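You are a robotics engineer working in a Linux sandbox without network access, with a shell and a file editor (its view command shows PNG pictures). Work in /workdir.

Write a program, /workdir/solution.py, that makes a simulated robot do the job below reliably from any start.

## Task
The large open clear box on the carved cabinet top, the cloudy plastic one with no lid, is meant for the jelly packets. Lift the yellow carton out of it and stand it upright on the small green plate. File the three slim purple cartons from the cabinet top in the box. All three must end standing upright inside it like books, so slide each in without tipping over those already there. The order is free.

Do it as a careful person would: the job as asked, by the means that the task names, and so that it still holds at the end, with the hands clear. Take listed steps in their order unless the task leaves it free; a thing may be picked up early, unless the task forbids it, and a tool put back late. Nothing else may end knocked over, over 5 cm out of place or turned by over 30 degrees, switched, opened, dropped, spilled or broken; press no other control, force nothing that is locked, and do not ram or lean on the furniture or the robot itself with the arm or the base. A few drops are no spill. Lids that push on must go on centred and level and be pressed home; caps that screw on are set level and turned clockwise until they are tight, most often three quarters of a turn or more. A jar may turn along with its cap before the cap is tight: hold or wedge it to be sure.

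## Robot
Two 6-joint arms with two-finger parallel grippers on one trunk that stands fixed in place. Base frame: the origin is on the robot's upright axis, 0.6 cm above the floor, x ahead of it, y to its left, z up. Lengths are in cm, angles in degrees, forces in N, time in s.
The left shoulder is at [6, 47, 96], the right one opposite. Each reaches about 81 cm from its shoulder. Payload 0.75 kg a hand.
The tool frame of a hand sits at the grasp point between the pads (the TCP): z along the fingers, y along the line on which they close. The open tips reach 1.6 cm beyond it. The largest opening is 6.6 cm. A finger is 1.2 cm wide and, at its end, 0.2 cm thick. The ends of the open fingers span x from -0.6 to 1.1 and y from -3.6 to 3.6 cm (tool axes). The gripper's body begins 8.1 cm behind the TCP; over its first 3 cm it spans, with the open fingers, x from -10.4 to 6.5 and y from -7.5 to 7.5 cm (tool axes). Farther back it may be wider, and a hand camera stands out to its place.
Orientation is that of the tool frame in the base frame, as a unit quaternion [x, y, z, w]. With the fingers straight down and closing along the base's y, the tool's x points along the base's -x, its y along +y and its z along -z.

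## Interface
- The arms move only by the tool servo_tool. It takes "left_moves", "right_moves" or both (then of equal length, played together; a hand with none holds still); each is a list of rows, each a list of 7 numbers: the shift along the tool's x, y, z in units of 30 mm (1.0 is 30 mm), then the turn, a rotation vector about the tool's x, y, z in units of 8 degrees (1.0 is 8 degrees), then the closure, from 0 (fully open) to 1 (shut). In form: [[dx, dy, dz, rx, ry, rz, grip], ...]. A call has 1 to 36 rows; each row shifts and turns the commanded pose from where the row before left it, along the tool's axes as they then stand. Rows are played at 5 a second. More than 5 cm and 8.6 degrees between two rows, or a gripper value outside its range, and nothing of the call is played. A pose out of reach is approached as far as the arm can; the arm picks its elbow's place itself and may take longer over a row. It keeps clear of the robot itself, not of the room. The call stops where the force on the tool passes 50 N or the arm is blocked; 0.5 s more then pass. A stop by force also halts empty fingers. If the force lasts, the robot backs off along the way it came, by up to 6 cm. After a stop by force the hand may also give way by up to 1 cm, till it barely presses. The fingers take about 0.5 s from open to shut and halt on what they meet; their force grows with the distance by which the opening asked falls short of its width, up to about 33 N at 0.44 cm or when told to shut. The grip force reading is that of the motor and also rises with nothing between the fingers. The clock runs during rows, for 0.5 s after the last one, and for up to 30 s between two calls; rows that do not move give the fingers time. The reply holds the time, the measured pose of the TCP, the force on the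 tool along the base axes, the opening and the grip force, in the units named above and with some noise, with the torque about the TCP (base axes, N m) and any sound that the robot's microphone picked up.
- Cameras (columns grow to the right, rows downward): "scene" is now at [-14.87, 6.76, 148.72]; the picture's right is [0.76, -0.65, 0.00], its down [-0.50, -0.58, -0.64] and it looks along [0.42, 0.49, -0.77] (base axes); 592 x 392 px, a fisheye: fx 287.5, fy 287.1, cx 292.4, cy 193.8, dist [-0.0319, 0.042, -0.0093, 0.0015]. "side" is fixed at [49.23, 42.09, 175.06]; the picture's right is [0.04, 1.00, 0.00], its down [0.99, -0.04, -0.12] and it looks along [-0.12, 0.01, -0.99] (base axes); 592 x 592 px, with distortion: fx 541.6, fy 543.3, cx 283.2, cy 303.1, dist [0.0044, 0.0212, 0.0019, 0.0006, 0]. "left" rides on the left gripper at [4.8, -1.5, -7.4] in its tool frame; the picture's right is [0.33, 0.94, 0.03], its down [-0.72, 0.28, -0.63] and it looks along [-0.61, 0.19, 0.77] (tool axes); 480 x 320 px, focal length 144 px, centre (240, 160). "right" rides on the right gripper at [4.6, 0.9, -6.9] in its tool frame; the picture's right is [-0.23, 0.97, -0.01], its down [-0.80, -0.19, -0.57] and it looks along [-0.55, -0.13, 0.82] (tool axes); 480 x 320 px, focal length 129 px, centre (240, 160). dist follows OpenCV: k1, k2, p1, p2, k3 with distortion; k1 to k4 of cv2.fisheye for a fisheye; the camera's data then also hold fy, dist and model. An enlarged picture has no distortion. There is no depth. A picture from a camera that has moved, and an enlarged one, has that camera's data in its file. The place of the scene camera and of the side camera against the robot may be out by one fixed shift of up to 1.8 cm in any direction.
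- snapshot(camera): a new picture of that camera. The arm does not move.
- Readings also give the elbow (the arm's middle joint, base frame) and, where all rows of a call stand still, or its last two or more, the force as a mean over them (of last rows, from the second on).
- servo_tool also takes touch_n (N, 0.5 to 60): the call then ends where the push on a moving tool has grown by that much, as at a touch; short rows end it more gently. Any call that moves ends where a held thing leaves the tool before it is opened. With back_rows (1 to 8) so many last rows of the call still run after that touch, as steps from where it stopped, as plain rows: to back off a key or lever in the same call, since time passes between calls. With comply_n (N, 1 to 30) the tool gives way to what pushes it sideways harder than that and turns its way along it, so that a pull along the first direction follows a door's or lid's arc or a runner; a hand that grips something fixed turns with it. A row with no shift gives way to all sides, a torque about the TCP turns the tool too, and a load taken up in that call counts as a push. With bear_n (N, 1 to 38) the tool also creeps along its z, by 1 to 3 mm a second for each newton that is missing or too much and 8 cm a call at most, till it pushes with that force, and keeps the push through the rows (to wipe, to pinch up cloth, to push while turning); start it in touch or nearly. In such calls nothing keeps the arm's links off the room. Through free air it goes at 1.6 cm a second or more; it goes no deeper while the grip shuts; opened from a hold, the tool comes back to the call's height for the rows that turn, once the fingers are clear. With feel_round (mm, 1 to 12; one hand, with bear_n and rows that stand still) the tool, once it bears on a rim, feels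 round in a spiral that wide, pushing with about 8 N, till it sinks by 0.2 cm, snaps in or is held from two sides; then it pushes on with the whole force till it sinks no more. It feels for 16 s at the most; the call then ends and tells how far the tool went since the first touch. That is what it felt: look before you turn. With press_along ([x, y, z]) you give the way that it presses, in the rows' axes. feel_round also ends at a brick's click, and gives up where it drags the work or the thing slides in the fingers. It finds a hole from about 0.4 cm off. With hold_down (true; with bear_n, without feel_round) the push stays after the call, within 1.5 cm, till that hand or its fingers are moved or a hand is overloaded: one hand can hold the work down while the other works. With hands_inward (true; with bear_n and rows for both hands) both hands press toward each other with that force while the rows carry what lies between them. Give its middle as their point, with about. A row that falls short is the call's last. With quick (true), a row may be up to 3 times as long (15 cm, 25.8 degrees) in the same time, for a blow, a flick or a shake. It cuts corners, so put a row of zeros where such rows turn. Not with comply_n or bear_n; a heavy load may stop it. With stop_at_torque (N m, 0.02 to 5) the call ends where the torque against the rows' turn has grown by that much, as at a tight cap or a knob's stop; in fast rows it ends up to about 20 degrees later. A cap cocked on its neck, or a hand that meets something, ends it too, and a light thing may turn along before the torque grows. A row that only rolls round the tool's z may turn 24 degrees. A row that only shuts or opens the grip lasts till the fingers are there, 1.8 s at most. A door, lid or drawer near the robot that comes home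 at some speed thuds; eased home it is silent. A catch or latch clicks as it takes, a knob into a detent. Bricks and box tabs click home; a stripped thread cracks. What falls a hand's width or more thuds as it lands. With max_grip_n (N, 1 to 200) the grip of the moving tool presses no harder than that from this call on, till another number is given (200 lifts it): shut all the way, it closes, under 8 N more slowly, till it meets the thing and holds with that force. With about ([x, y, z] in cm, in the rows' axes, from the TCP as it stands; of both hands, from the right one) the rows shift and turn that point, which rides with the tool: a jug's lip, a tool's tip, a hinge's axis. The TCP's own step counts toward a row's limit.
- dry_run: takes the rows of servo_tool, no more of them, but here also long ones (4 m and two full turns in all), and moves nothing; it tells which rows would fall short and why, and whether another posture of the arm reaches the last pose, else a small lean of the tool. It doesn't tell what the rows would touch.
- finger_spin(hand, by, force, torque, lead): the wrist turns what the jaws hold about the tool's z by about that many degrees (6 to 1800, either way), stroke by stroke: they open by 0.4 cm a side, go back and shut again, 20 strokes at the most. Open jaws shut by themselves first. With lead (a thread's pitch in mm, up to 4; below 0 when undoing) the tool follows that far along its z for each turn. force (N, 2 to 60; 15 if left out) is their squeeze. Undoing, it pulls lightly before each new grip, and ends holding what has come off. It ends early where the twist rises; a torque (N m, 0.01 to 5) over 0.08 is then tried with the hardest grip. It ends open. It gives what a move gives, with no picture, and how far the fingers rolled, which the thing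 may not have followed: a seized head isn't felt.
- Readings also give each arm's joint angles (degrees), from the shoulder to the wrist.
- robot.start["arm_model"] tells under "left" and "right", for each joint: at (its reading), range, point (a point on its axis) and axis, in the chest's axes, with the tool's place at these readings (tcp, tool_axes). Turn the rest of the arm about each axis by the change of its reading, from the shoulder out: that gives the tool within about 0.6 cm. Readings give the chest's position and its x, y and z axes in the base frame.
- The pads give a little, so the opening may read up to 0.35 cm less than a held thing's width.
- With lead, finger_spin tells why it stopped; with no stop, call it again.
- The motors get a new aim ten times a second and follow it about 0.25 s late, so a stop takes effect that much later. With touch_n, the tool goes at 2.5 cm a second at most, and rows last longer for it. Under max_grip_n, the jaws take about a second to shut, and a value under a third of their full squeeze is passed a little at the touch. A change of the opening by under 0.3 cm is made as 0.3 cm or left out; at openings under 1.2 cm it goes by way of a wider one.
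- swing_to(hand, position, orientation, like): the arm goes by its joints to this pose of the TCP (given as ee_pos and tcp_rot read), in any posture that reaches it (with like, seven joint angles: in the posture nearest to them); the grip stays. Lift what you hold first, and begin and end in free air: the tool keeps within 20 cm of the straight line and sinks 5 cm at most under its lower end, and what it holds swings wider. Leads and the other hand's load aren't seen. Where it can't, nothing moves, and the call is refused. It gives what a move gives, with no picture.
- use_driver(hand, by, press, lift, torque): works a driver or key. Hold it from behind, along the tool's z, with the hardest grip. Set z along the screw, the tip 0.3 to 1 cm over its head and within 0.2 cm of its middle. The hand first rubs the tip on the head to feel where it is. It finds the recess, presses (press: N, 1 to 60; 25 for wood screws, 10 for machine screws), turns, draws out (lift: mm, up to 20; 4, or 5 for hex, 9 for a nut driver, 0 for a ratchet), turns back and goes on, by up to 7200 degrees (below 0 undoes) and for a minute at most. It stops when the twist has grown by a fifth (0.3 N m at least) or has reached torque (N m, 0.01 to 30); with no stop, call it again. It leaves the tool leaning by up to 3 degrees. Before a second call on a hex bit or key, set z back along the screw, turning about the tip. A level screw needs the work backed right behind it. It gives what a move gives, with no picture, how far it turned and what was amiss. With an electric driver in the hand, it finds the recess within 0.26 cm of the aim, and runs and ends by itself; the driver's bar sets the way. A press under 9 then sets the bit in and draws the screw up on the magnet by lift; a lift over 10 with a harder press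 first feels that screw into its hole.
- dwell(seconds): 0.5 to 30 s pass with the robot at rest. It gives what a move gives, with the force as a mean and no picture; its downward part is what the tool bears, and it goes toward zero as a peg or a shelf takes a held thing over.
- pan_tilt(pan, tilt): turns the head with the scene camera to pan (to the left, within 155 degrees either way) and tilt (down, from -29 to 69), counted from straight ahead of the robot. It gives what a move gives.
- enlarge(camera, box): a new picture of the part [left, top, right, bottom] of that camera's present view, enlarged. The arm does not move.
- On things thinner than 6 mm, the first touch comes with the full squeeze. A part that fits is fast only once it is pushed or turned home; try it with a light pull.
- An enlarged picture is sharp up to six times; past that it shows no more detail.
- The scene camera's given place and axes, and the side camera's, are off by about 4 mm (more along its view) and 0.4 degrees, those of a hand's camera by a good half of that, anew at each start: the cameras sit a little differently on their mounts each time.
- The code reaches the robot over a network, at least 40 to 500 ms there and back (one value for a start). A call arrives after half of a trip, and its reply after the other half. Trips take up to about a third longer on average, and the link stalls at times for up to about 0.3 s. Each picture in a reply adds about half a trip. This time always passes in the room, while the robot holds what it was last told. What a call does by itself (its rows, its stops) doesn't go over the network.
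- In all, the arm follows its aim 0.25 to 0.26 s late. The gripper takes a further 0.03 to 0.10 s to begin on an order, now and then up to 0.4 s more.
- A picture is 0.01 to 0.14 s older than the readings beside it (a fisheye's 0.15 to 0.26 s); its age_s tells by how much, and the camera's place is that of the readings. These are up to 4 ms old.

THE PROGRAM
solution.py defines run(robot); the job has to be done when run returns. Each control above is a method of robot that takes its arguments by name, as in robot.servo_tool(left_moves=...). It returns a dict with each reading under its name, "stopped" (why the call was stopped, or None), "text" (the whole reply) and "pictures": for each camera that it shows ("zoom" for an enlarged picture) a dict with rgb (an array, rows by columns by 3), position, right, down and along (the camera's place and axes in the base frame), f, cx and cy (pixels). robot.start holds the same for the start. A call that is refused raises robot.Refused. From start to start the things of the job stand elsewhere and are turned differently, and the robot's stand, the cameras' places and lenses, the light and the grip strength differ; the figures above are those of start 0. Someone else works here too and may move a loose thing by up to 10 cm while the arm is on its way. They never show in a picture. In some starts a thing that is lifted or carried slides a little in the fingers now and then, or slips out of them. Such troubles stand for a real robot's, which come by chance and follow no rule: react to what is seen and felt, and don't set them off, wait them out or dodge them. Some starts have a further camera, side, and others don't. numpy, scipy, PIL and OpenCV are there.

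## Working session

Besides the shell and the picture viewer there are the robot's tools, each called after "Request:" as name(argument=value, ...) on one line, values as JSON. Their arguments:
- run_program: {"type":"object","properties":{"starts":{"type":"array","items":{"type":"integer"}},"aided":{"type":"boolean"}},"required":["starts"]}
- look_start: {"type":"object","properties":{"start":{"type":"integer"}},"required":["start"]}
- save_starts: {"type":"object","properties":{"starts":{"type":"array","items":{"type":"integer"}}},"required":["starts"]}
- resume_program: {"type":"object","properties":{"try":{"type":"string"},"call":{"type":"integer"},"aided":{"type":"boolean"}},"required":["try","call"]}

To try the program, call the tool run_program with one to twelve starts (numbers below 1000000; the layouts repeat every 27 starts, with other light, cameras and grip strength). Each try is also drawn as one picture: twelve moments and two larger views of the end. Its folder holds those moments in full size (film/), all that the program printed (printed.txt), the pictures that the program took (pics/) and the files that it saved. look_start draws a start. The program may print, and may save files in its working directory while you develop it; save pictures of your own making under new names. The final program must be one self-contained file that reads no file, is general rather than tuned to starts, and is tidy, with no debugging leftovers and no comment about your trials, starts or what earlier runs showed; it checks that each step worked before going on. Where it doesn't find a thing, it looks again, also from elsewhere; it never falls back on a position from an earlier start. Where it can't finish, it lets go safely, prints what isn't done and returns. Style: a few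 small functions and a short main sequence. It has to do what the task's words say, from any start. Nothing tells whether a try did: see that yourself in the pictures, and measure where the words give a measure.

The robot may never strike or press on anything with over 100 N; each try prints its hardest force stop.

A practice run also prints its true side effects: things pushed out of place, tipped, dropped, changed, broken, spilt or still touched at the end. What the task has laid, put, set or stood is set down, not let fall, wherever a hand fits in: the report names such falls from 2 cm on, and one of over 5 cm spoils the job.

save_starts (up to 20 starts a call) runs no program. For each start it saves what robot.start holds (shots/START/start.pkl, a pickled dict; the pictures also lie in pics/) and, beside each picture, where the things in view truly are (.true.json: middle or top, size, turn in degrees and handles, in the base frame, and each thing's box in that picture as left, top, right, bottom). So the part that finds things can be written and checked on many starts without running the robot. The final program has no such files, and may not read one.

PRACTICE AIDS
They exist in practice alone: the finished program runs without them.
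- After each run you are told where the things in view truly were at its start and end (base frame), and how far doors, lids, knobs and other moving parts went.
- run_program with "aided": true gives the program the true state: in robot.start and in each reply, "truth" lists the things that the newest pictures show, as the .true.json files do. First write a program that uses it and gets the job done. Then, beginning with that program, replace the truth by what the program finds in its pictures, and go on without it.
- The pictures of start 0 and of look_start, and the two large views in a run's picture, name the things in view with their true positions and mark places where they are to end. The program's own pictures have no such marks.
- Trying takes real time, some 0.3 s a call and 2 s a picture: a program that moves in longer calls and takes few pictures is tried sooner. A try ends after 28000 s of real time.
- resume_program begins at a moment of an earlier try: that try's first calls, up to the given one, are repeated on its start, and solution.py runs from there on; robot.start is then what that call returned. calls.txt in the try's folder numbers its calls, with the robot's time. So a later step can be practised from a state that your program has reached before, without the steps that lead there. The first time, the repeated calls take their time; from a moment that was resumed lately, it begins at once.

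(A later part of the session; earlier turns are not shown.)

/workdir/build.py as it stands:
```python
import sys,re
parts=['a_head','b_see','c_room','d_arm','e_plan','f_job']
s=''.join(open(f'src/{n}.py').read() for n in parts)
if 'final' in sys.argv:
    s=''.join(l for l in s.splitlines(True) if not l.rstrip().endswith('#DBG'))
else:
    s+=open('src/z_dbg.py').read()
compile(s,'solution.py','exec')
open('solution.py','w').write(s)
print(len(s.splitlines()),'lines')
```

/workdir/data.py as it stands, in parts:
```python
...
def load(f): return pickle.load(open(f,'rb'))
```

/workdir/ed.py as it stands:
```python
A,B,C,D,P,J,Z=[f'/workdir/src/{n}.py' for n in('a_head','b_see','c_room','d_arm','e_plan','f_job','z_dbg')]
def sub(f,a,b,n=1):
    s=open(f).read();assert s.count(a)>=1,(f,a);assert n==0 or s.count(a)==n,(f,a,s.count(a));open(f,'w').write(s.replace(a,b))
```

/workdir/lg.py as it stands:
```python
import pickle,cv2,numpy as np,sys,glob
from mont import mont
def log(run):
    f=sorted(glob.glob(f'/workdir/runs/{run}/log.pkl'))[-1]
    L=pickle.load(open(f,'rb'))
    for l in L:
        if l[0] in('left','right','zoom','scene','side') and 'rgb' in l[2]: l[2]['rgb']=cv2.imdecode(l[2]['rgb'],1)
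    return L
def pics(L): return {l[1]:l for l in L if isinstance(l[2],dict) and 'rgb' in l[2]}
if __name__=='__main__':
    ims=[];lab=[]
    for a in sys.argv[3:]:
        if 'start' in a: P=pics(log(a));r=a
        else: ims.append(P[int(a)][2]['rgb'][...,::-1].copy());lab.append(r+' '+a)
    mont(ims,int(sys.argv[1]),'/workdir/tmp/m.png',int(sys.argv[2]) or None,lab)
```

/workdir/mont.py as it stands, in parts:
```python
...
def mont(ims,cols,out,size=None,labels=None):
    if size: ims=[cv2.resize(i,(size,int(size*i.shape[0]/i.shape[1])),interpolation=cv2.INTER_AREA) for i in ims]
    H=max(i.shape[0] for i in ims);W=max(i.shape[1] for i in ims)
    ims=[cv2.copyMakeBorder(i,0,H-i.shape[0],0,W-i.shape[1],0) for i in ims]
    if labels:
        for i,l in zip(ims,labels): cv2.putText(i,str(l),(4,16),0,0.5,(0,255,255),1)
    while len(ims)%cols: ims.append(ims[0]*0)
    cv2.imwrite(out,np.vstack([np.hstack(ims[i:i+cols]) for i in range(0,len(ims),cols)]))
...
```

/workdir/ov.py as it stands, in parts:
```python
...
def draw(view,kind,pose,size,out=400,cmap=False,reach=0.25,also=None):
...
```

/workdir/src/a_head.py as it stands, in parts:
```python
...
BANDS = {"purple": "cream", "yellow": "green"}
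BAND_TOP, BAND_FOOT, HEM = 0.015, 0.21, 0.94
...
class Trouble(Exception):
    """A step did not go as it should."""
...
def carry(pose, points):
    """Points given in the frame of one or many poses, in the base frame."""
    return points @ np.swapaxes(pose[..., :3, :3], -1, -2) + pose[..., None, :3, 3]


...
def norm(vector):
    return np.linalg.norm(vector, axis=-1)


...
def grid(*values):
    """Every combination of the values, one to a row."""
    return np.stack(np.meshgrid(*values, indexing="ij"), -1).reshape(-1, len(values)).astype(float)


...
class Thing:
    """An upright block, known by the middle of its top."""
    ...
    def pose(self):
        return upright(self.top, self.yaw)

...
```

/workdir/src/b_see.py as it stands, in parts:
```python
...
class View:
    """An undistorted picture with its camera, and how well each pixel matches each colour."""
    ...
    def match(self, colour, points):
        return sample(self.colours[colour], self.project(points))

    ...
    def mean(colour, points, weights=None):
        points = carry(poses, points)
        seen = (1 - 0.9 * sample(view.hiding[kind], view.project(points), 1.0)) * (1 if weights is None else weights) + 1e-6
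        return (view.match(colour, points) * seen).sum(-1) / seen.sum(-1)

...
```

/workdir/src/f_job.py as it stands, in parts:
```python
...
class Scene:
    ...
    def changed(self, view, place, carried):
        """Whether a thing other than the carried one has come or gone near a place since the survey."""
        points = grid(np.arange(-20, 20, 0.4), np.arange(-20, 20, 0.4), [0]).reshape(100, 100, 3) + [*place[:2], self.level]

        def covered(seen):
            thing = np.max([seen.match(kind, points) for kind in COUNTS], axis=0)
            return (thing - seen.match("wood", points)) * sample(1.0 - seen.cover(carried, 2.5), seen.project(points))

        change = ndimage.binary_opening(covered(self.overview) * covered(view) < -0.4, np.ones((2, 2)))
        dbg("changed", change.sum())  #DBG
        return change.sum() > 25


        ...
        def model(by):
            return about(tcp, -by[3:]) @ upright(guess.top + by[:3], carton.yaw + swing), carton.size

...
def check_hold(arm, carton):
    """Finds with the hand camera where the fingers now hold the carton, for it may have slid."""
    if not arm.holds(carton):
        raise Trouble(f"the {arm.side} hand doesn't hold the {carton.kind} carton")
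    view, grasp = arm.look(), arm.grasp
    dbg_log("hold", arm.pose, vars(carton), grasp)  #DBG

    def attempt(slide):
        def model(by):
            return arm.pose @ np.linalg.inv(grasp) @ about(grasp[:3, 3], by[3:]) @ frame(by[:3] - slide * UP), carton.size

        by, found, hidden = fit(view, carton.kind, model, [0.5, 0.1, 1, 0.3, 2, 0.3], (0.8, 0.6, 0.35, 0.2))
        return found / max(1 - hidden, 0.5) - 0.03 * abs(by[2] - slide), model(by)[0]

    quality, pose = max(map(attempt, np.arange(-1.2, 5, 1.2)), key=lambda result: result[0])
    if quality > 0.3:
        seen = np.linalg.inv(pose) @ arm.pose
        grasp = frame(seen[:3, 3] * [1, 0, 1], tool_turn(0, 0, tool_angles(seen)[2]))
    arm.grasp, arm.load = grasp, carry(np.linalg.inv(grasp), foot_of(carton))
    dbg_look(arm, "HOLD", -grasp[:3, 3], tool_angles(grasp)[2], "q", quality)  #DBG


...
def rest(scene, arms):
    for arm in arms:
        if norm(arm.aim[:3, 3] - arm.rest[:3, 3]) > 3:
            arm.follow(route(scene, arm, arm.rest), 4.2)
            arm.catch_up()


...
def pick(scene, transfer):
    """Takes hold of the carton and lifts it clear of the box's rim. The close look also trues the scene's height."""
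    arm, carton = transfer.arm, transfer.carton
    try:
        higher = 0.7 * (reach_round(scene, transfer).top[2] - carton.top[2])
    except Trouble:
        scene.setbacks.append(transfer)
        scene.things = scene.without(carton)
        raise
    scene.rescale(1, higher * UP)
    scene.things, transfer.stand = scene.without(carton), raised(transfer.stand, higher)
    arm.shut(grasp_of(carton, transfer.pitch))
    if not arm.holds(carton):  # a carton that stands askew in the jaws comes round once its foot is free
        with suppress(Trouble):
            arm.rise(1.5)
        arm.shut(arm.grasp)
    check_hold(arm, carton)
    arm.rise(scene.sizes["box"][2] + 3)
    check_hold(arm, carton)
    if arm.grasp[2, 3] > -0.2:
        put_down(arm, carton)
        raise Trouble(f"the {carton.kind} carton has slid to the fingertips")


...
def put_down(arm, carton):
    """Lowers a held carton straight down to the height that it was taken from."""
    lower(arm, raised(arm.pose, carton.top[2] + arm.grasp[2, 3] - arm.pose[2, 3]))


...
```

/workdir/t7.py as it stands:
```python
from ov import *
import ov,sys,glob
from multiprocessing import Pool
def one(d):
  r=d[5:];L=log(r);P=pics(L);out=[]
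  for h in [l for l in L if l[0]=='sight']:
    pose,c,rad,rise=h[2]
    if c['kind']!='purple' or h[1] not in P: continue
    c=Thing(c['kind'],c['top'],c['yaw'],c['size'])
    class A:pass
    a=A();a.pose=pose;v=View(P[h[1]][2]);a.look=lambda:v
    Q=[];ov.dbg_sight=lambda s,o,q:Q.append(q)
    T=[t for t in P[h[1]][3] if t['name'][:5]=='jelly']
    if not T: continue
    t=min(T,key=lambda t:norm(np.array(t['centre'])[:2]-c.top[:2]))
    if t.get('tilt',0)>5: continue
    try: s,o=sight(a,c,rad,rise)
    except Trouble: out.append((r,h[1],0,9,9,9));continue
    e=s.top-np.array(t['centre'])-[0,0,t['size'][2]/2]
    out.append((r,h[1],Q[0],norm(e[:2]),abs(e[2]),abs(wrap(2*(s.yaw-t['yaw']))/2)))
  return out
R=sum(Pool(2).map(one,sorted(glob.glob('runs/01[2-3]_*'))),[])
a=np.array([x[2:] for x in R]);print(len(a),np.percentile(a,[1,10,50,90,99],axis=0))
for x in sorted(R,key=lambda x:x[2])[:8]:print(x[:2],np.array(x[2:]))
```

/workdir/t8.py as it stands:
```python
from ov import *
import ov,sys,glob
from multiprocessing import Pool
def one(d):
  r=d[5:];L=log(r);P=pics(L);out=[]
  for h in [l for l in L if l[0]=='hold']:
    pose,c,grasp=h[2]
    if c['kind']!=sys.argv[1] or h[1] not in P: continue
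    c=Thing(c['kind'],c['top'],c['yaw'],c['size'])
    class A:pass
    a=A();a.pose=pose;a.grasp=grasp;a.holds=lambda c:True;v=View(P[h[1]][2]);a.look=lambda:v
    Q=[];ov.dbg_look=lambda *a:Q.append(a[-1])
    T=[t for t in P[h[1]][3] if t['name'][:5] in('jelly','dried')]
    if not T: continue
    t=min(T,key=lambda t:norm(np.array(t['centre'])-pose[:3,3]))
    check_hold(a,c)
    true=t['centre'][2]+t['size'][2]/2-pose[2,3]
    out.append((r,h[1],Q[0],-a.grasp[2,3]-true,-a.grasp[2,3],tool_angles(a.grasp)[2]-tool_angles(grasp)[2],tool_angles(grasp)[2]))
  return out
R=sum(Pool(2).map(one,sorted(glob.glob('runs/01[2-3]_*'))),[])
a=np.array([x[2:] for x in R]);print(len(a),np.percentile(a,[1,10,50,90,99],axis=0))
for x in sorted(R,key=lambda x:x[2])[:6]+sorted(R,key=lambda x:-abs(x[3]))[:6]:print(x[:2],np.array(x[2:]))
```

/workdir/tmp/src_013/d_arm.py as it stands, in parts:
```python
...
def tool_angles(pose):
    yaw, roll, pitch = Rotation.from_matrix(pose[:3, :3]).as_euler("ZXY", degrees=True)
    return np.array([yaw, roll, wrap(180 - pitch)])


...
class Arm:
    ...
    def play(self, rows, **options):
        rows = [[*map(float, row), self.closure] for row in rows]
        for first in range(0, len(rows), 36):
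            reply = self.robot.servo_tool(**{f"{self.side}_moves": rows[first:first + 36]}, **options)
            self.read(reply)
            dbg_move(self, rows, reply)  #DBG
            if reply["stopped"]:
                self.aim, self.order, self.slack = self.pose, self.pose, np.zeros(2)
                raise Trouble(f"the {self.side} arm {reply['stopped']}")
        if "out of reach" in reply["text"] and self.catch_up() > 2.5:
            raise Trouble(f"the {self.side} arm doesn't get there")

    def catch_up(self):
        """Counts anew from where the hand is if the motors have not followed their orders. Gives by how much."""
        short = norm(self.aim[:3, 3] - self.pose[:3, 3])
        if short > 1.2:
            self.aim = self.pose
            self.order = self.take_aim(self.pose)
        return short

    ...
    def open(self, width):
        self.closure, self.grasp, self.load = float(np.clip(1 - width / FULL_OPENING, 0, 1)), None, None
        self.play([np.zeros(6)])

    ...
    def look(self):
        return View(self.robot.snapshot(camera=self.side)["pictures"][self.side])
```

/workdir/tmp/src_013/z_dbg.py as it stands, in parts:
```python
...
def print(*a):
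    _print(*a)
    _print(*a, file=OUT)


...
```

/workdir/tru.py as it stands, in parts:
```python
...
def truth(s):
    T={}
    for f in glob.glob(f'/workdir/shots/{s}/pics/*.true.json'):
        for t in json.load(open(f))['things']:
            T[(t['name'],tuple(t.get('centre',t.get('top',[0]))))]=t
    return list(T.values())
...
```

```bash
cd /workdir && python3 - <<'E'
from ed import *
sub(D,'''self.catch_up() > 2.5:''','''self.catch_up(2.5):''')
sub(D,'''    def catch_up(self):
        """Counts anew from where the hand is if the motors have not followed their orders. Gives by how much."""
        short = norm(self.aim[:3, 3] - self.pose[:3, 3])
        if short > 1.2:
''','''    def catch_up(self, limit):
        """Tells whether the hand has fallen short by more than the limit, and if so counts anew from where it is."""
        short = norm(self.aim[:3, 3] - self.pose[:3, 3]) > limit
        if short:
''')
sub(J,"arm.catch_up()","arm.catch_up(1.2)")
sub(J,'''        put_down(arm, carton)
        raise Trouble(f"the {carton.kind} carton has slid''','''        put_down(arm, carton)
        raise Trouble(f"the {carton.kind} carton has slid''')
E
cat > t4.py <<'E'
from ov import *
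import sys
ims=[];lab=[]
for r in sys.argv[1:]:
    if 'start' in r: L=log(r);P=pics(L);H={l[1]:l for l in L if l[0]=='hold'};continue
    h=H[int(r)];pose,c,grasp=h[2];c=Thing(c['kind'],c['top'],c['yaw'],c['size'])
    class A:pass
    a=A();a.pose=pose;a.grasp=grasp;a.holds=lambda c:True;v=View(P[h[1]][2]);a.look=lambda:v
    check_hold(a,c);print(h[1],-a.grasp[:3,3],tool_angles(a.grasp)[2])
    for k in(0,1): ims.append(draw(v,c.kind,pose@np.linalg.inv(a.grasp),c.size,cmap=k,also=pose@np.linalg.inv(grasp)));lab.append(str(h[1]))
mont(ims,4,'tmp/m.png',400,lab)
E
python3 t4.py 014_start53 163 189 013_start13 161 012_start26 140
```

```text
163 [ 1.85  0.   -0.81] 49.45262404376126
189 [1.64 0.   0.35] 43.46632719746705
161 [ 2.33 -0.    1.87] 50.0
140 [ 1.91 -0.    1.57] 45.0
```

View /workdir/tmp/m.png

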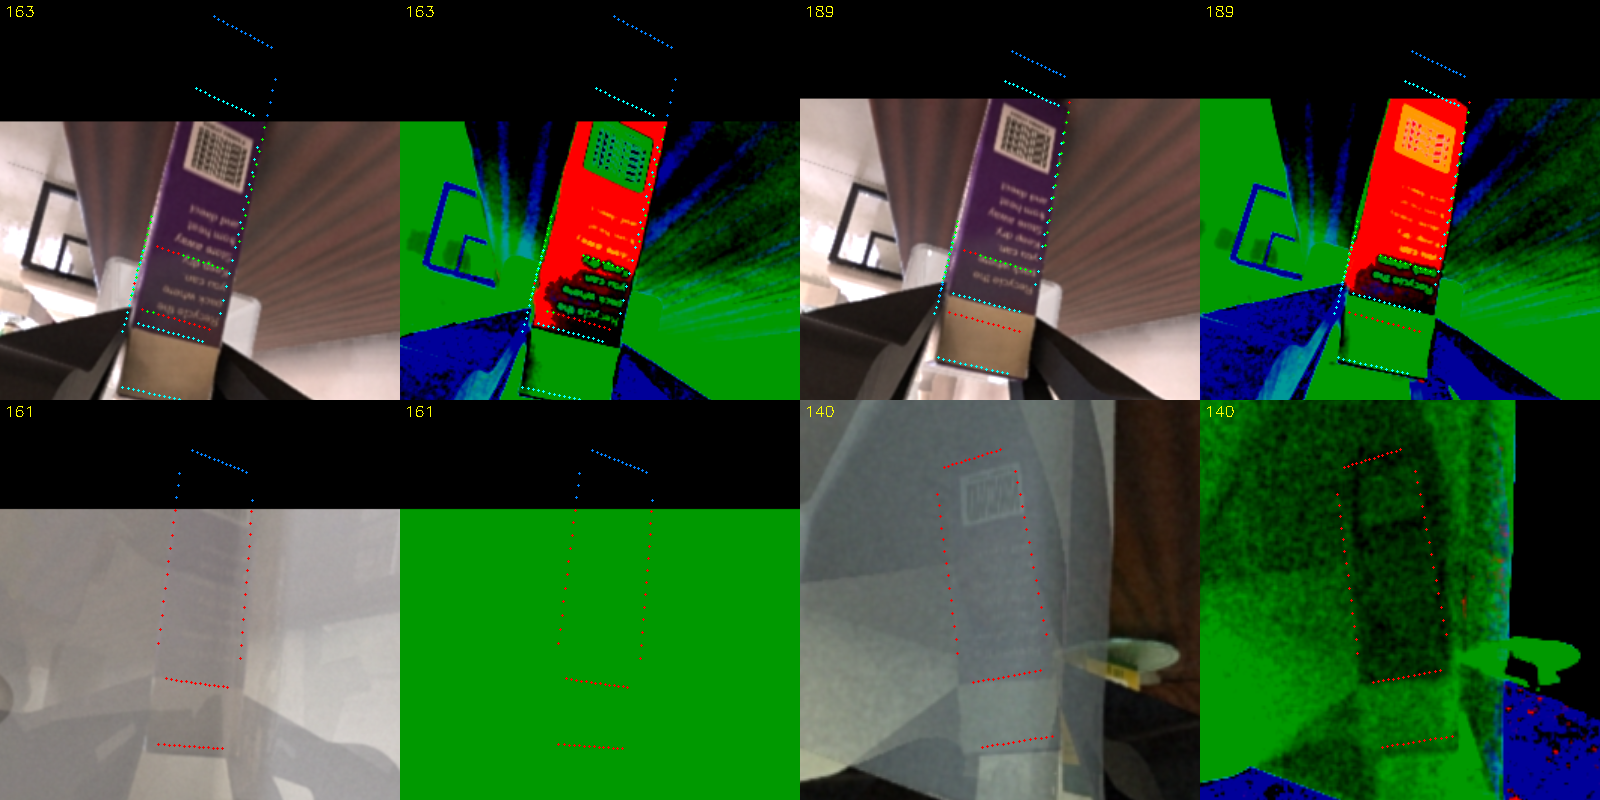

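```bash
cd /workdir && sed -i "s/01\[2-3\]/01[2-4]/" t8.py t7.py && python3 t8.py purple | head -5; python3 t8.py yellow | head -5; python3 - <<'E'
from ed import *
sub(J,'''        return found / max(1 - hidden, 0.5) - 0.03 * abs(by[2] - slide), model(by)[0]
''','''        banded = view.match(BANDS[carton.kind], carry(model(by)[0], band)).mean()
        return found / max(1 - hidden, 0.5) + 0.3 * banded - 0.03 * abs(by[2] - slide), model(by)[0]
''')
sub(J,'''    view, grasp = arm.look(), arm.grasp
''','''    view, grasp = arm.look(), arm.grasp
    band = grid([-0.5], [-0.25, 0, 0.25], np.linspace(-0.85, -0.2, 5) * BAND_FOOT) * carton.size
''')
sub(J,"if quality > 0.3:","if quality > 0.5:")
E
python3 t8.py purple; python3 t8.py yellow
```

```text
269 [[ 0.47 -0.91  0.71 -2.99 -5.43]
 [ 0.74 -0.36  1.71 -0.78  3.33]
 [ 0.94  0.02  2.05  0.04 15.  ]
 [ 1.    0.36  2.4   1.07 40.  ]
 [ 1.    0.8   2.9   3.07 50.06]]
88 [[  0.3   -0.74  -0.9   -2.38 -10.54]
 [  0.64  -0.35   2.61  -0.49   8.51]
 [  0.85  -0.01   3.22   0.2   15.58]
 [  1.     0.33   4.08   2.62  32.53]
 [  1.     0.65   4.58   4.78  55.08]]
269 [[ 0.71 -0.59  1.41 -2.93 -5.43]
 [ 1.   -0.34  1.72 -0.74  3.33]
 [ 1.23  0.02  2.06  0.04 15.  ]
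 [ 1.3   0.36  2.4   1.07 40.  ]
 [ 1.3   0.8   2.9   3.07 50.06]]
('012_start26', 140) [ 0.22  0.46  1.57  0.   45.  ]
('013_start13', 161) [ 0.3  -0.06  1.87  0.   50.  ]
('014_start53', 165) [ 0.7  -7.38 -5.57 -0.26 49.45]
('014_start54', 111) [ 0.71 -0.    1.9  -0.91  0.15]
('014_start53', 189) [ 0.75 -0.06  1.63 -1.99 45.  ]
('014_start53', 163) [ 0.76  0.04  1.77 -0.65 50.  ]
('014_start53', 165) [ 0.7  -7.38 -5.57 -0.26 49.45]
('013_start13', 165) [ 1.16  0.92  1.88 -0.19 51.28]
('012_start17', 85) [ 1.09  0.84  2.22  0.22 24.89]
('013_start16', 43) [ 1.14  0.82  3.02 -3.68 10.  ]
('012_start26', 142) [ 1.1   0.79  1.81  0.39 45.  ]
('012_start17', 83) [ 1.04  0.73  2.23  0.13 25.  ]
88 [[  0.57  -0.74  -0.9   -2.38 -10.54]
 [  0.92  -0.35   2.61  -0.49   8.51]
 [  1.12  -0.01   3.22   0.2   15.58]
 [  1.3    0.34   4.08   2.62  32.53]
 [  1.3    0.65   4.58   4.78  55.08]]
('013_start52', 24) [ 0.55  0.39  3.37 -0.06 55.  ]
('013_start52', 26) [ 0.57  0.41  3.34  0.63 55.  ]
('013_start52', 28) [ 0.61  0.25  3.18  1.92 55.63]
('012_start17', 28) [ 0.64 -0.    3.62  0.17 10.61]
('013_start50', 25) [ 0.84  0.2   3.79  1.74 20.  ]
('014_start63', 25) [ 0.86  0.12  3.39 -0.24 30.  ]
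('014_start58', 32) [ 1.22 -1.09  2.22  1.71 29.71]
('013_start49', 29) [ 1.13 -0.69  2.74  1.13 29.68]
('014_start61', 26) [ 0.92  0.67  3.78 -0.11 12.86]
('014_start61', 24) [ 0.86  0.64  3.76 -2.14 15.  ]
('014_start61', 28) [ 0.89  0.64  3.82 -0.21 12.75]
('014_start63', 43) [ 1.3  -0.6   3.54 -0.13 31.77]
```

```bash
cd /workdir && python3 - <<'E'
from ed import *
sub(J,"np.arange(-1.2, 5, 1.2)","np.arange(-1.2, 2.2 - grasp[2, 3], 1.2)")
sub(J,"change.sum() > 25","change.sum() > 60")
E
cat > t11.py <<'E'
import pickle,glob,numpy as np,sys
for f in sorted(glob.glob(f'runs/{sys.argv[1]}*/log.pkl')):
    L=pickle.load(open(f,'rb'));Z=[l for l in L if l[0]=='zoom' and l[3] and sum(t['name'][:5]=='jelly' for t in l[3])==3]
    S={l[1] for l in L if l[0]=='scene' and 'shift' in l[2]}
    prev=None;out=[]
    for l in Z:
        if l[1] not in S and prev is not None: continue
        c=np.array([t['centre'] for t in sorted(l[3],key=lambda t:t['name']) if t['name'][:5] in('jelly','dried')])
        if prev is not None and c.shape==prev.shape:
            d=np.linalg.norm(c-prev,axis=1)
            if (d>1).sum()>1: out.append((l[1],d.round(1).tolist()))
        prev=c
    if out: print(f,out)
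E
python3 t11.py 01; python3 build.py
```

```text
runs/010_start13/log.pkl [(104, [0.0, 2.1, 3.3, 0.0]), (124, [0.0, 1.4, 2.0, 0.0]), (161, [0.0, 2.7, 2.5, 1.7])]
runs/010_start7/log.pkl [(152, [0.0, 0.1, 23.5, 1.2])]
runs/012_start13/log.pkl [(171, [0.0, 1.7, 1.7, 0.0]), (180, [0.0, 4.6, 4.2, 2.1])]
runs/012_start26/log.pkl [(161, [0.0, 9.1, 0.4, 1.7])]
runs/012_start8/log.pkl [(165, [0.0, 1.1, 0.6, 14.9])]
runs/013_start45/log.pkl [(98, [0.0, 0.2, 1.4, 13.0])]
runs/013_start51/log.pkl [(139, [0.0, 60.9, 1.5, 1.5])]
runs/014_start53/log.pkl [(210, [0.0, 10.1, 2.0, 2.1])]
runs/014_start62/log.pkl [(100, [0.0, 8.4, 1.0, 0.0])]
1310 lines
```

```bash
cd /workdir && python3 build.py && python3 - <<'E'
import pickle,numpy as np
L=pickle.load(open('runs/013_start45/log.pkl','rb'))
for l in L:
    if l[3] and 68<l[1]<100: print(l[0],l[1],[(t['centre'],t['yaw']) for t in l[3] if t['name'][:5]=='jelly' and t['centre'][1]<-8])
E
grep TRANSFER runs/013_start45/dbg.txt
```

```text
1310 lines
zoom 69 [([53.6, -22.6, 70.2], 115.0), ([54.6, -15.1, 70.2], 173.0)]
right 71 [([53.6, -22.6, 70.2], 115.0), ([54.6, -15.1, 70.2], 173.0)]
right 73 [([53.6, -22.6, 70.2], 115.0), ([54.6, -15.1, 70.2], 173.0)]
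right 75 [([54.2, -23.9, 70.2], 111.0), ([54.6, -15.1, 70.2], 173.0)]
right 77 [([54.2, -23.9, 70.2], 111.0), ([54.6, -15.2, 70.3], 173.0)]
right 79 [([54.2, -23.9, 70.2], 111.0), ([54.6, -15.4, 85.1], 173.0)]
right 81 [([54.2, -23.9, 70.2], 111.0)]
zoom 82 [([54.2, -23.9, 70.2], 111.0)]
right 92 [([54.2, -23.9, 70.2], 111.0)]
right 96 [([54.2, -23.9, 70.2], 111.0)]
zoom 98 [([54.2, -23.9, 70.2], 111.0)]
TRANSFER yellow [49.9   3.56 79.36] 5.71 left 20.0 0.0 to [46.48 40.46 79.81] -30.0 6.6
TRANSFER purple [50.74 21.09 74.62] 1.44 left 10.0 0.0 to [49.45 10.17 75.07] 5.41 6.25
TRANSFER purple [ 55.03 -15.44  75.09] 352.48 right 20.0 0.0 to [50.02 -3.29 75.54] 5.42 8.59
TRANSFER purple [ 54.61 -24.47  75.26] 111.9 right 30.0 0.0 to [48.64  3.09 75.71] 5.49 11.86
```

Request:
run_program(starts=[56,64,65,66,67,68,69,70,71,73,75,80], aided=true)

```text
start 56: the program ran to its end; ended at 224 s after 136 calls; force stops 0; side effects: none; picture: runs/015_start56/film.png
truly, at the start (base frame, cm): dried mango box middle [55.2, 7.5, 76.2], turned -177.0 degrees; small plate middle [60.4, 38.9, 68.5], turned 143.0 degrees; jelly powder box middle [60.1, 23.8, 73.2], turned -126.0 degrees; food box top [55.2, 7.5, 68.0], turned -87.0 degrees; jelly powder box middle [61.5, -28.1, 73.2], turned -43.0 degrees; jelly powder box middle [49.6, -9.7, 73.2], turned -34.0 degrees; food box middle [55.2, 7.5, 73.6], turned -87.0 degrees; toilet roll middle [68.4, -15.2, 72.7], turned 156.0 degrees
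truly, at the end (base frame, cm): dried mango box middle [60.5, 38.9, 77.0], turned 169.0 degrees; small plate middle [60.4, 38.9, 68.5], turned 143.0 degrees; jelly powder box middle [54.9, 14.5, 73.7], turned -176.0 degrees; food box top [55.3, 8.1, 68.0], turned -84.0 degrees; jelly powder box middle [54.6, 2.9, 73.7], turned 16.0 degrees; jelly powder box middle [56.2, 8.0, 73.7], turned 4.0 degrees
truly, parts that move: carved cabinet left door turns from 0 (shut) to 100 (open) degrees: 0 at the start, 0 to 0 on the way, 0 at the end; carved cabinet right door turns from 0 (shut) to 100 (open) degrees: 0 at the start, 0 to 0 on the way, 0 at the end
Trying again: something has been moved

start 64: the program ran to its end; ended at 216 s after 132 calls; force stops 0; side effects: none; picture: runs/015_start64/film.png
truly, at the start (base frame, cm): dried mango box middle [54.5, -4.7, 78.3], turned 176.0 degrees; small plate middle [58.3, 33.2, 70.4], turned -142.0 degrees; jelly powder box middle [52.2, 12.8, 75.2], turned 150.0 degrees; jelly powder box middle [61.4, -22.7, 75.2], turned 124.0 degrees; jelly powder box middle [50.2, -24.0, 75.2], turned -178.0 degrees; food box middle [54.5, -4.7, 75.5], turned -94.0 degrees; vase middle [50.4, -55.7, 80.0], turned -161.0 degrees
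truly, at the end (base frame, cm): dried mango box middle [58.4, 33.3, 78.9], turned -121.0 degrees; small plate middle [58.4, 33.3, 70.4], turned -143.0 degrees; jelly powder box middle [53.8, 1.1, 75.6], turned -178.0 degrees; food box top [54.4, -5.2, 69.8], turned -93.0 degrees; jelly powder box middle [53.9, -10.7, 75.6], turned 179.0 degrees; jelly powder box middle [53.4, -5.1, 75.6], turned -173.0 degrees
truly, parts that move: carved cabinet right door turns from 0 (shut) to 100 (open) degrees: 0 at the start, 0 to 0 on the way, 0 at the end; carved cabinet left door turns from 0 (shut) to 100 (open) degrees: 0 at the start, 0 to 0 on the way, 0 at the end

start 65: the program ran to its end; ended at 215 s after 133 calls; force stops 0; side effects: none; picture: runs/015_start65/film.png
truly, at the start (base frame, cm): dried mango box middle [53.3, 0.7, 74.1], turned -177.0 degrees; small plate middle [63.1, 25.6, 66.6], turned 3.0 degrees; jelly powder box middle [49.1, 17.4, 71.2], turned -162.0 degrees; food box top [53.3, 0.7, 66.0], turned -87.0 degrees; jelly powder box middle [58.8, -31.0, 71.2], turned 173.0 degrees; jelly powder box middle [59.3, -25.2, 71.2], turned -6.0 degrees; food box middle [53.3, 0.7, 71.5], turned -87.0 degrees; vase middle [59.7, -43.9, 75.7], turned -124.0 degrees
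truly, at the end (base frame, cm): dried mango box middle [63.1, 25.6, 74.9], turned 149.0 degrees; small plate middle [63.1, 25.6, 66.6], turned 3.0 degrees; jelly powder box middle [53.4, 6.7, 71.6], turned -176.0 degrees; food box top [53.0, 1.0, 66.0], turned -88.0 degrees; jelly powder box middle [53.1, 1.2, 71.6], turned -175.0 degrees; jelly powder box middle [53.8, -4.8, 71.6], turned 1.0 degrees
truly, parts that move: carved cabinet left door turns from 0 (shut) to 100 (open) degrees: 0 at the start, 0 to 0 on the way, 0 at the end; carved cabinet right door turns from 0 (shut) to 100 (open) degrees: 0 at the start, 0 to 0 on the way, 0 at the end

start 66: the program ran to its end; ended at 284 s after 156 calls; force stops 0; side effects: none; picture: runs/015_start66/film.png
truly, at the start (base frame, cm): dried mango box middle [53.6, -18.7, 75.6], turned 177.0 degrees; small plate middle [60.7, 14.7, 67.9], turned 24.0 degrees; jelly powder box middle [43.8, 3.0, 72.6], turned -98.0 degrees; food box top [53.6, -18.7, 67.3], turned -93.0 degrees; jelly powder box middle [47.8, -56.3, 72.6], turned 28.0 degrees; jelly powder box middle [54.5, -43.4, 72.6], turned -97.0 degrees; food box middle [53.6, -18.7, 72.9], turned -93.0 degrees; five spice jar middle [63.6, -55.1, 71.5], turned -130.0 degrees; vase middle [49.3, -72.3, 77.2], turned -124.0 degrees
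truly, at the end (base frame, cm): dried mango box middle [60.7, 14.7, 76.5], turned -31.0 degrees; small plate middle [60.7, 14.7, 67.9], turned 24.0 degrees; jelly powder box middle [53.9, -18.4, 73.0], turned 178.0 degrees; food box top [53.7, -18.7, 67.3], turned -93.0 degrees; jelly powder box middle [54.5, -12.3, 73.0], turned -2.0 degrees; jelly powder box middle [53.2, -24.9, 73.0], turned 178.0 degrees
truly, parts that move: carved cabinet left door turns from 0 (shut) to 100 (open) degrees: 0 at the start, 0 to 0 on the way, 0 at the end; carved cabinet right door turns from 0 (shut) to 100 (open) degrees: 0 at the start, 0 to 0 on the way, 0 at the end

start 67: the program ran to its end; ended at 297 s after 191 calls; force stops 0; side effects: none; picture: runs/015_start67/film.png
truly, at the start (base frame, cm): dried mango box middle [51.5, 12.2, 81.5], turned -176.0 degrees; small plate middle [53.5, 44.3, 73.3], turned -65.0 degrees; jelly powder box middle [54.0, 29.1, 78.3], turned 20.0 degrees; food box top [51.5, 12.2, 72.7], turned -86.0 degrees; jelly powder box middle [55.6, -25.9, 78.3], turned 23.0 degrees; jelly powder box middle [59.6, -6.9, 78.3], turned 136.0 degrees; food box middle [51.5, 12.2, 78.6], turned -86.0 degrees
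truly, at the end (base frame, cm): dried mango box middle [53.5, 44.2, 82.4], turned -179.0 degrees; small plate middle [53.5, 44.3, 73.3], turned -65.0 degrees; jelly powder box middle [50.8, 18.7, 78.8], turned 4.0 degrees; food box top [51.5, 12.1, 72.7], turned -86.0 degrees; jelly powder box middle [52.7, 12.4, 78.8], turned -177.0 degrees; jelly powder box middle [53.9, 5.8, 78.8], turned -4.0 degrees
truly, parts that move: carved cabinet left door turns from 0 (shut) to 100 (open) degrees: 0 at the start, 0 to 0 on the way, 0 at the end; carved cabinet right door turns from 0 (shut) to 100 (open) degrees: 0 at the start, 0 to 0 on the way, 0 at the end
Trying again: the right arm stopped in row 5 (right hand): the held thing left the tool; the commanded pose is now the measured one

start 68: the program ran to its end; ended at 223 s after 154 calls; force stops 0; side effects: none; picture: runs/015_start68/film.png
truly, at the start (base frame, cm): dried mango box middle [49.6, -5.7, 76.1], turned 175.0 degrees; small plate middle [51.9, 26.1, 68.4], turned 110.0 degrees; jelly powder box middle [62.1, 9.9, 73.1], turned 6.0 degrees; food box top [49.6, -5.7, 67.9], turned -95.0 degrees; jelly powder box middle [53.0, -42.7, 73.1], turned 40.0 degrees; jelly powder box middle [59.0, -30.1, 73.1], turned -80.0 degrees; food box middle [49.6, -5.7, 73.4], turned -95.0 degrees; lid middle [69.0, 22.5, 82.3], turned -100.0 degrees; deodorant can middle [69.0, 22.5, 75.4], turned -100.0 degrees; vase middle [41.8, -61.3, 77.8], turned 140.0 degrees; toilet roll middle [60.4, -61.2, 72.4], turned -19.0 degrees
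truly, at the end (base frame, cm): dried mango box middle [52.4, 26.1, 77.1], turned 100.0 degrees; small plate middle [52.4, 26.1, 68.4], turned 112.0 degrees; jelly powder box middle [49.2, 1.3, 73.5], turned -2.0 degrees; jelly powder box middle [49.4, -5.3, 73.5], turned -5.0 degrees; jelly powder box middle [49.0, -11.5, 73.5], turned 175.0 degrees
truly, parts that move: carved cabinet left door turns from 0 (shut) to 100 (open) degrees: 0 at the start, 0 to 0 on the way, 0 at the end; carved cabinet right door turns from 0 (shut) to 100 (open) degrees: 0 at the start, 0 to 0 on the way, 0 at the end
Trying again: the yellow carton has slid to the fingertips

start 69: the program ran to its end; ended at 219 s after 140 calls; force stops 0; side effects: none; picture: runs/015_start69/film.png
truly, at the start (base frame, cm): dried mango box middle [44.2, -4.8, 69.5], turned 173.0 degrees; small plate middle [45.1, 34.5, 62.5], turned -30.0 degrees; jelly powder box middle [36.6, 12.1, 66.8], turned -162.0 degrees; food box top [44.2, -4.8, 62.0], turned -97.0 degrees; jelly powder box middle [44.8, -36.3, 66.8], turned -22.0 degrees; jelly powder box middle [46.1, -23.5, 66.8], turned -88.0 degrees; food box middle [44.2, -4.8, 67.1], turned -97.0 degrees; vase middle [42.8, -52.3, 71.1], turned 174.0 degrees; star anise jar middle [31.1, -61.2, 67.7], turned -109.0 degrees
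truly, at the end (base frame, cm): dried mango box middle [44.9, 34.6, 70.4], turned 132.0 degrees; small plate middle [45.1, 34.5, 62.5], turned -30.0 degrees; jelly powder box middle [45.2, 1.1, 67.2], turned 170.0 degrees; food box top [44.1, -4.4, 62.0], turned -97.0 degrees; jelly powder box middle [44.3, -4.2, 67.2], turned -5.0 degrees; jelly powder box middle [44.0, -9.7, 67.2], turned 173.0 degrees
truly, parts that move: carved cabinet left door turns from 0 (shut) to 100 (open) degrees: 0 at the start, 0 to 0 on the way, 0 at the end; carved cabinet right door turns from 0 (shut) to 100 (open) degrees: 0 at the start, 0 to 0 on the way, 0 at the end
Trying again: the right arm stopped in row 6 (right hand): the held thing left the tool; the commanded pose is now the measured one

start 70: the program ran to its end; ended at 166 s after 126 calls; force stops 0; side effects: none; picture: runs/015_start70/film.png
truly, at the start (base frame, cm): dried mango box middle [38.7, 52.6, 75.5], turned -134.0 degrees; small plate middle [8.4, 72.2, 67.9], turned 134.0 degrees; jelly powder box middle [25.6, 59.0, 72.5], turned 43.0 degrees; jelly powder box middle [66.4, 29.6, 72.5], turned 176.0 degrees; jelly powder box middle [50.8, 40.5, 72.5], turned -42.0 degrees; food box middle [38.7, 52.6, 72.9], turned -44.0 degrees
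truly, at the end (base frame, cm): dried mango box middle [8.6, 72.9, 76.4], turned -99.0 degrees; small plate middle [8.6, 72.9, 67.9], turned 136.0 degrees; jelly powder box middle [33.0, 56.5, 73.0], turned 46.0 degrees; jelly powder box middle [42.4, 49.0, 73.0], turned -134.0 degrees; jelly powder box middle [38.3, 53.5, 73.0], turned 50.0 degrees
truly, parts that move: carved cabinet right door turns from 0 (shut) to 100 (open) degrees: 0 at the start, 0 to 0 on the way, 0 at the end; carved cabinet left door turns from 0 (shut) to 100 (open) degrees: 0 at the start, 0 to 0 on the way, 0 at the end

start 71: the program ran to its end; ended at 297 s after 156 calls; force stops 0; side effects: none; picture: runs/015_start71/film.png
truly, at the start (base frame, cm): dried mango box middle [47.8, 13.4, 75.3], turned 180.0 degrees; small plate middle [48.6, 43.7, 67.8], turned 170.0 degrees; jelly powder box middle [44.0, 30.6, 72.4], turned 163.0 degrees; food box top [47.8, 13.4, 67.2], turned -90.0 degrees; jelly powder box middle [50.8, -27.1, 72.4], turned 168.0 degrees; jelly powder box middle [47.7, -5.6, 72.4], turned 79.0 degrees; food box middle [47.8, 13.4, 72.7], turned -90.0 degrees; sesame oil bottle middle [64.3, -17.8, 78.4], turned -56.0 degrees; rice vinegar bottle middle [64.6, -41.5, 77.8], turned -18.0 degrees
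truly, at the end (base frame, cm): dried mango box middle [48.6, 43.4, 76.1], turned 169.0 degrees; small plate middle [48.7, 43.5, 67.8], turned 170.0 degrees; jelly powder box middle [47.7, 19.5, 72.8], turned 178.0 degrees; jelly powder box middle [47.8, 12.4, 72.8], turned -3.0 degrees; jelly powder box middle [47.5, 5.8, 72.8], turned 180.0 degrees
truly, parts that move: carved cabinet left door turns from 0 (shut) to 100 (open) degrees: 0 at the start, 0 to 0 on the way, 0 at the end; carved cabinet right door turns from 0 (shut) to 100 (open) degrees: 0 at the start, 0 to 0 on the way, 0 at the end

start 73: the program ran to its end; ended at 223 s after 131 calls; force stops 0; side effects: none; picture: runs/015_start73/film.png
truly, at the start (base frame, cm): dried mango box middle [38.2, -4.1, 67.7], turned -175.0 degrees; small plate middle [38.0, 27.3, 60.8], turned 20.0 degrees; jelly powder box middle [38.7, 11.3, 65.0], turned -137.0 degrees; food box top [38.2, -4.1, 60.2], turned -85.0 degrees; jelly powder box middle [47.3, -31.8, 65.0], turned -170.0 degrees; jelly powder box middle [44.2, -21.7, 65.0], turned -86.0 degrees; food box middle [38.2, -4.1, 65.3], turned -85.0 degrees; vase middle [47.4, -57.6, 69.2], turned -117.0 degrees
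truly, at the end (base frame, cm): dried mango box middle [38.1, 26.8, 68.3], turned 179.0 degrees; small plate middle [38.1, 27.1, 60.8], turned 20.0 degrees; jelly powder box middle [38.1, 2.3, 65.4], turned -171.0 degrees; jelly powder box middle [39.0, -3.4, 65.4], turned -175.0 degrees; jelly powder box middle [38.8, -9.5, 65.4], turned -176.0 degrees
truly, parts that move: carved cabinet left door turns from 0 (shut) to 100 (open) degrees: 0 at the start, 0 to 0 on the way, 0 at the end; carved cabinet right door turns from 0 (shut) to 100 (open) degrees: 0 at the start, 0 to 0 on the way, 0 at the end

start 75: the program ran to its end; ended at 255 s after 181 calls; force stops 0; side effects: none; picture: runs/015_start75/film.png
truly, at the start (base frame, cm): dried mango box middle [56.2, 20.2, 79.8], turned -179.0 degrees; small plate middle [52.5, 50.7, 71.7], turned 63.0 degrees; jelly powder box middle [49.8, 36.5, 76.7], turned 36.0 degrees; jelly powder box middle [56.6, -21.4, 76.7], turned 19.0 degrees; jelly powder box middle [61.6, -9.0, 76.7], turned 22.0 degrees; food box middle [56.2, 20.2, 77.0], turned -89.0 degrees; sea salt jar middle [71.4, 42.4, 75.6], turned 39.0 degrees
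truly, at the end (base frame, cm): dried mango box middle [53.5, 50.9, 80.7], turned -171.0 degrees; small plate middle [53.5, 51.0, 71.7], turned 63.0 degrees; jelly powder box middle [56.7, 26.4, 77.1], turned 2.0 degrees; jelly powder box middle [57.0, 13.7, 77.1], turned -175.0 degrees; jelly powder box middle [56.8, 20.1, 77.1], turned -178.0 degrees
truly, parts that move: carved cabinet left door turns from 0 (shut) to 100 (open) degrees: 0 at the start, 0 to 0 on the way, 0 at the end; carved cabinet right door turns from 0 (shut) to 100 (open) degrees: 0 at the start, 0 to 0 on the way, 0 at the end

start 80: the program ran to its end; ended at 252 s after 168 calls; force stops 0; side effects: none; picture: runs/015_start80/film.png
truly, at the start (base frame, cm): dried mango box middle [50.5, -10.2, 68.0], turned 175.0 degrees; small plate middle [55.8, 26.6, 61.1], turned 67.0 degrees; jelly powder box middle [50.6, 6.3, 65.3], turned 54.0 degrees; food box top [50.5, -10.2, 60.6], turned -95.0 degrees; jelly powder box middle [58.5, -39.0, 65.3], turned 75.0 degrees; jelly powder box middle [47.5, -38.7, 65.3], turned -122.0 degrees; food box middle [50.5, -10.2, 65.6], turned -95.0 degrees; vase middle [45.0, -58.8, 69.5], turned 179.0 degrees
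truly, at the end (base frame, cm): dried mango box middle [56.0, 26.5, 68.7], turned -79.0 degrees; small plate middle [56.0, 26.5, 61.1], turned 68.0 degrees; jelly powder box middle [51.0, -2.4, 65.7], turned 2.0 degrees; jelly powder box middle [50.8, -8.5, 65.7], turned -3.0 degrees; jelly powder box middle [50.1, -14.7, 65.7], turned 176.0 degrees
truly, parts that move: carved cabinet left door turns from 0 (shut) to 100 (open) degrees: 0 at the start, 0 to 0 on the way, 0 at the end; carved cabinet right door turns from 0 (shut) to 100 (open) degrees: 0 at the start, 0 to 0 on the way, 0 at the end
```

```bash
cd /workdir && cat > sm.sh <<'E'
python3 sm.py "$@" | sed 's/ S#[0-9]* q[0-9.]* z[-0-9.]*//g;s/ S#[0-9]* q[0-9.]*//g;s/stopped in row.*left the tool[^>]*>/SLIP>/;s/!!Trying again: the .* arm stopped.*//' | grep -E '^==|<|!!|\(q|tilt[3-9]|tilt1[0-9]|con(1.[3-9]|[2-9]|-[1-9])|c[2-9][0-9]' | cut -c1-220
E
sh sm.sh 015
```

```text
== 015_start56 #80 d box[0.4, 1.4, 0.0] #134 d box[-0.3, -0.8, 3.0]
 pL p40 r-4 c11 H3.4/38 H3.4/38 H3.4/38 hang#87 t4/4 CH433 !!Trying again: something has been moved H3.2/40 hang#92 t3/2 con0.5 #102 tilt0 foot68.0
 pR p45 r0 c31 H1.9/45 H1.9/47 H1.8/48 hang#121 t1/3 con0.9 #130 tilt3 foot68.8
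== 015_start64
== 015_start65 #70 d box[-0.4, 0.4, -2.0]
== 015_start66
== 015_start67
 pR p15 r0 c20 H2.6/16 <#79 SLIP> 
 pR p15 r24 c33 H3.0/16 H3.0/16 H3.2/16 hang#150 t8/8 con0.7 #156 tilt2 foot72.3
 pL p45 r4 c14 H2.0/45(q0.3) H1.7/44 H1.6/45 hang#176 t6/6 con0.9 #185 tilt0 foot72.7
== 015_start68
 yL p35 r-8 c11 H3.2/37 H-0.9/35 con0.3 #34 tilt5 foot67.9 !!Trying again: the yellow carton has slid to the fingertips
== 015_start69
 yL p20 r-8 c10 H3.4/20 H3.5/20 H3.9/17 hang#29 t3/1 con1.3 #34 tilt4 foot62.6
 pR p0 r0 c6 H2.0/0 <#78 SLIP> 
== 015_start70 #34 plate[0.3, 0.9, 2.0] #104 d box[0.8, -0.7, 0.0] #120 d box[-0.6, 0.6, 0.0] #124 d box[-0.7, 0.5, 0.0]
== 015_start71
== 015_start73 #129 d box[0.3, 0.5, 1.0]
== 015_start75 #36 plate[1.1, 0.2, 0.0]
== 015_start80 #162 d box[0.0, 0.7, -2.0]
 pR p45 r-16 c41 H1.6/45 H1.5/46 H1.5/45 hang#150 t2/6 con-0.2 #162 tilt4 foot60.6
```

```bash
cd /workdir && grep -h "left the tool" runs/01[2-5]*/dbg.txt | grep "  mv" | sed 's/.*\] \([0-9.]*\) .*/\1/' | tr '\n' ' '; echo; cat tru.py; python3 - <<'E'
from tru import truth
import numpy as np
np.set_printoptions(precision=0,suppress=True,linewidth=200)
for s in range(27):
    T=truth(s);g=lambda n:[t for t in T if t['name'].startswith(n) and len(t['size'])==3]
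    y=g('dried')[0];a=np.radians(y['yaw']+180);R=np.array([[np.cos(a),np.sin(a)],[-np.sin(a),np.cos(a)]]);c=np.array(y['centre'][:2]);k=y['size'][0]/11
    print(s,c,round(y['centre'][2]),'robot',R@-c,'plate',R@(np.array(g('small plate')[0]['centre'][:2])-c)/k,*[np.r_[R@(np.array(t['centre'][:2])-c)/k,(t['yaw']-y['yaw']+90)%180-90] for t in sorted(g('jelly'),key=lambda t:-(R@t['centre'][:2])[1])])
E
```

```text
3.72 3.53 1.83 0.0 0.74 1.36 0.0 0.08 
import json,pickle,glob,os
def truth(s):
    T={}
    for f in glob.glob(f'/workdir/shots/{s}/pics/*.true.json'):
        for t in json.load(open(f))['things']:
            T[(t['name'],tuple(t.get('centre',t.get('top',[0]))))]=t
    return list(T.values())
def start(s): return pickle.load(open(f'/workdir/shots/{s}/start.pkl','rb'))
0 [43. 41.] 75 robot [-46. -38.] plate [ 0. 32.] [ -5.  16. -17.] [ 12. -17.  26.] [ -3. -30.  25.]
1 [52.  0.] 74 robot [-52.   5.] plate [ 3. 43.] [  7.  16. -37.] [  5. -17. -66.] [ 10. -26.  33.]
2 [55.  8.] 76 robot [-56.  -5.] plate [ 7. 32.] [ 6. 17. 51.] [ -7. -18. -37.] [  5. -37. -46.]
3 [46. 47.] 73 robot [-65.  -7.] plate [-0. 32.] [-4. 16.  6.] [-15. -13. -43.] [ -3. -16.   8.]
4 [40. -5.] 67 robot [-40.   3.] plate [ 0. 29.] [ 2. 17. 11.] [  3. -18. -30.] [  2. -27. -89.]
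5 [52.  6.] 85 robot [-52.  -5.] plate [ 8. 37.] [-5. 19. 87.] [  7. -23.  12.] [  1. -34. -47.]
6 [48. 54.] 85 robot [-72.  -3.] plate [-5. 37.] [-14.  19.  17.] [ -9. -17. -41.] [  1. -34. -26.]
7 [50.  5.] 71 robot [-49. -11.] plate [ 5. 29.] [ 9. 18. 19.] [  6. -19.  28.] [ 12. -31. -16.]
8 [46.  6.] 66 robot [-47.  -1.] plate [-10.  30.] [-3. 15.  3.] [-14. -19.  22.] [  1. -32.  33.]
9 [51. -4.] 74 robot [-51.   3.] plate [ 6. 33.] [-0. 21. 25.] [  7. -17.  66.] [  5. -31.  49.]
10 [54. -5.] 78 robot [-55.   1.] plate [ 1. 37.] [ -3.  17. -26.] [  8. -17. -52.] [ -3. -19.   6.]
11 [53.  1.] 74 robot [-53.   2.] plate [11. 25.] [-3. 17. 15.] [  5. -27.  -9.] [  4. -33. -10.]
12 [ 54. -19.] 76 robot [-55.  16.] plate [ 5. 31.] [-10.  20.  85.] [  2. -23.  86.] [ -4. -35.  31.]
13 [52. 12.] 82 robot [-52.  -9.] plate [ 4. 30.] [ 3. 16. 16.] [  6. -18. -48.] [  1. -36.  19.]
14 [50. -6.] 76 robot [-50.   1.] plate [-0. 30.] [10. 16. 11.] [ 11. -22. -75.] [  6. -34.  45.]
15 [44. -5.] 70 robot [-44.  -1.] plate [-4. 40.] [-10.  16.  25.] [  4. -19. -81.] [  5. -32. -15.]
16 [39. 53.] 76 robot [-65.  -9.] plate [-7. 37.] [-5. 14. -3.] [ -0. -18. -88.] [  3. -37. -50.]
17 [48. 13.] 75 robot [-48. -13.] plate [ 1. 29.] [ -4.  16. -17.] [ -0. -18.  79.] [  3. -38. -12.]
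18 [50.  3.] 73 robot [-50.   2.] plate [ 0. 34.] [ 2. 16. -7.] [  3. -18. -13.] [  1. -25. -71.]
19 [38. -4.] 68 robot [-38.   7.] plate [ 3. 32.] [ 2. 16. 38.] [  5. -19.  89.] [  7. -29.   5.]
20 [36.  4.] 64 robot [-36.  -5.] plate [ 6. 29.] [-2. 16. -3.] [  8. -19. -54.] [  5. -29.  39.]
21 [56. 20.] 80 robot [-57. -19.] plate [-3. 29.] [-6. 16. 35.] [  5. -28.  21.] [ -0. -40.  18.]
22 [61. 13.] 72 robot [-62.  -8.] plate [-10.  32.] [-3. 15.  1.] [-12. -24. -68.] [  0. -38.  59.]
23 [46. -1.] 72 robot [-46.   6.] plate [-1. 30.] [-2. 17. 14.] [  7. -20.  19.] [  3. -34.  52.]
24 [49. -2.] 72 robot [-49.   0.] plate [ 7. 32.] [-6. 15. 24.] [  7. -16.  -6.] [  6. -32. -46.]
25 [54. -9.] 80 robot [-55.   2.] plate [ 6. 31.] [ 1. 16.  4.] [ -2. -21.  15.] [  8. -24.  82.]
26 [ 50. -10.] 68 robot [-51.   6.] plate [ 2. 39.] [-1. 17. 59.] [ 11. -29.  80.] [ -1. -30.  63.]
```

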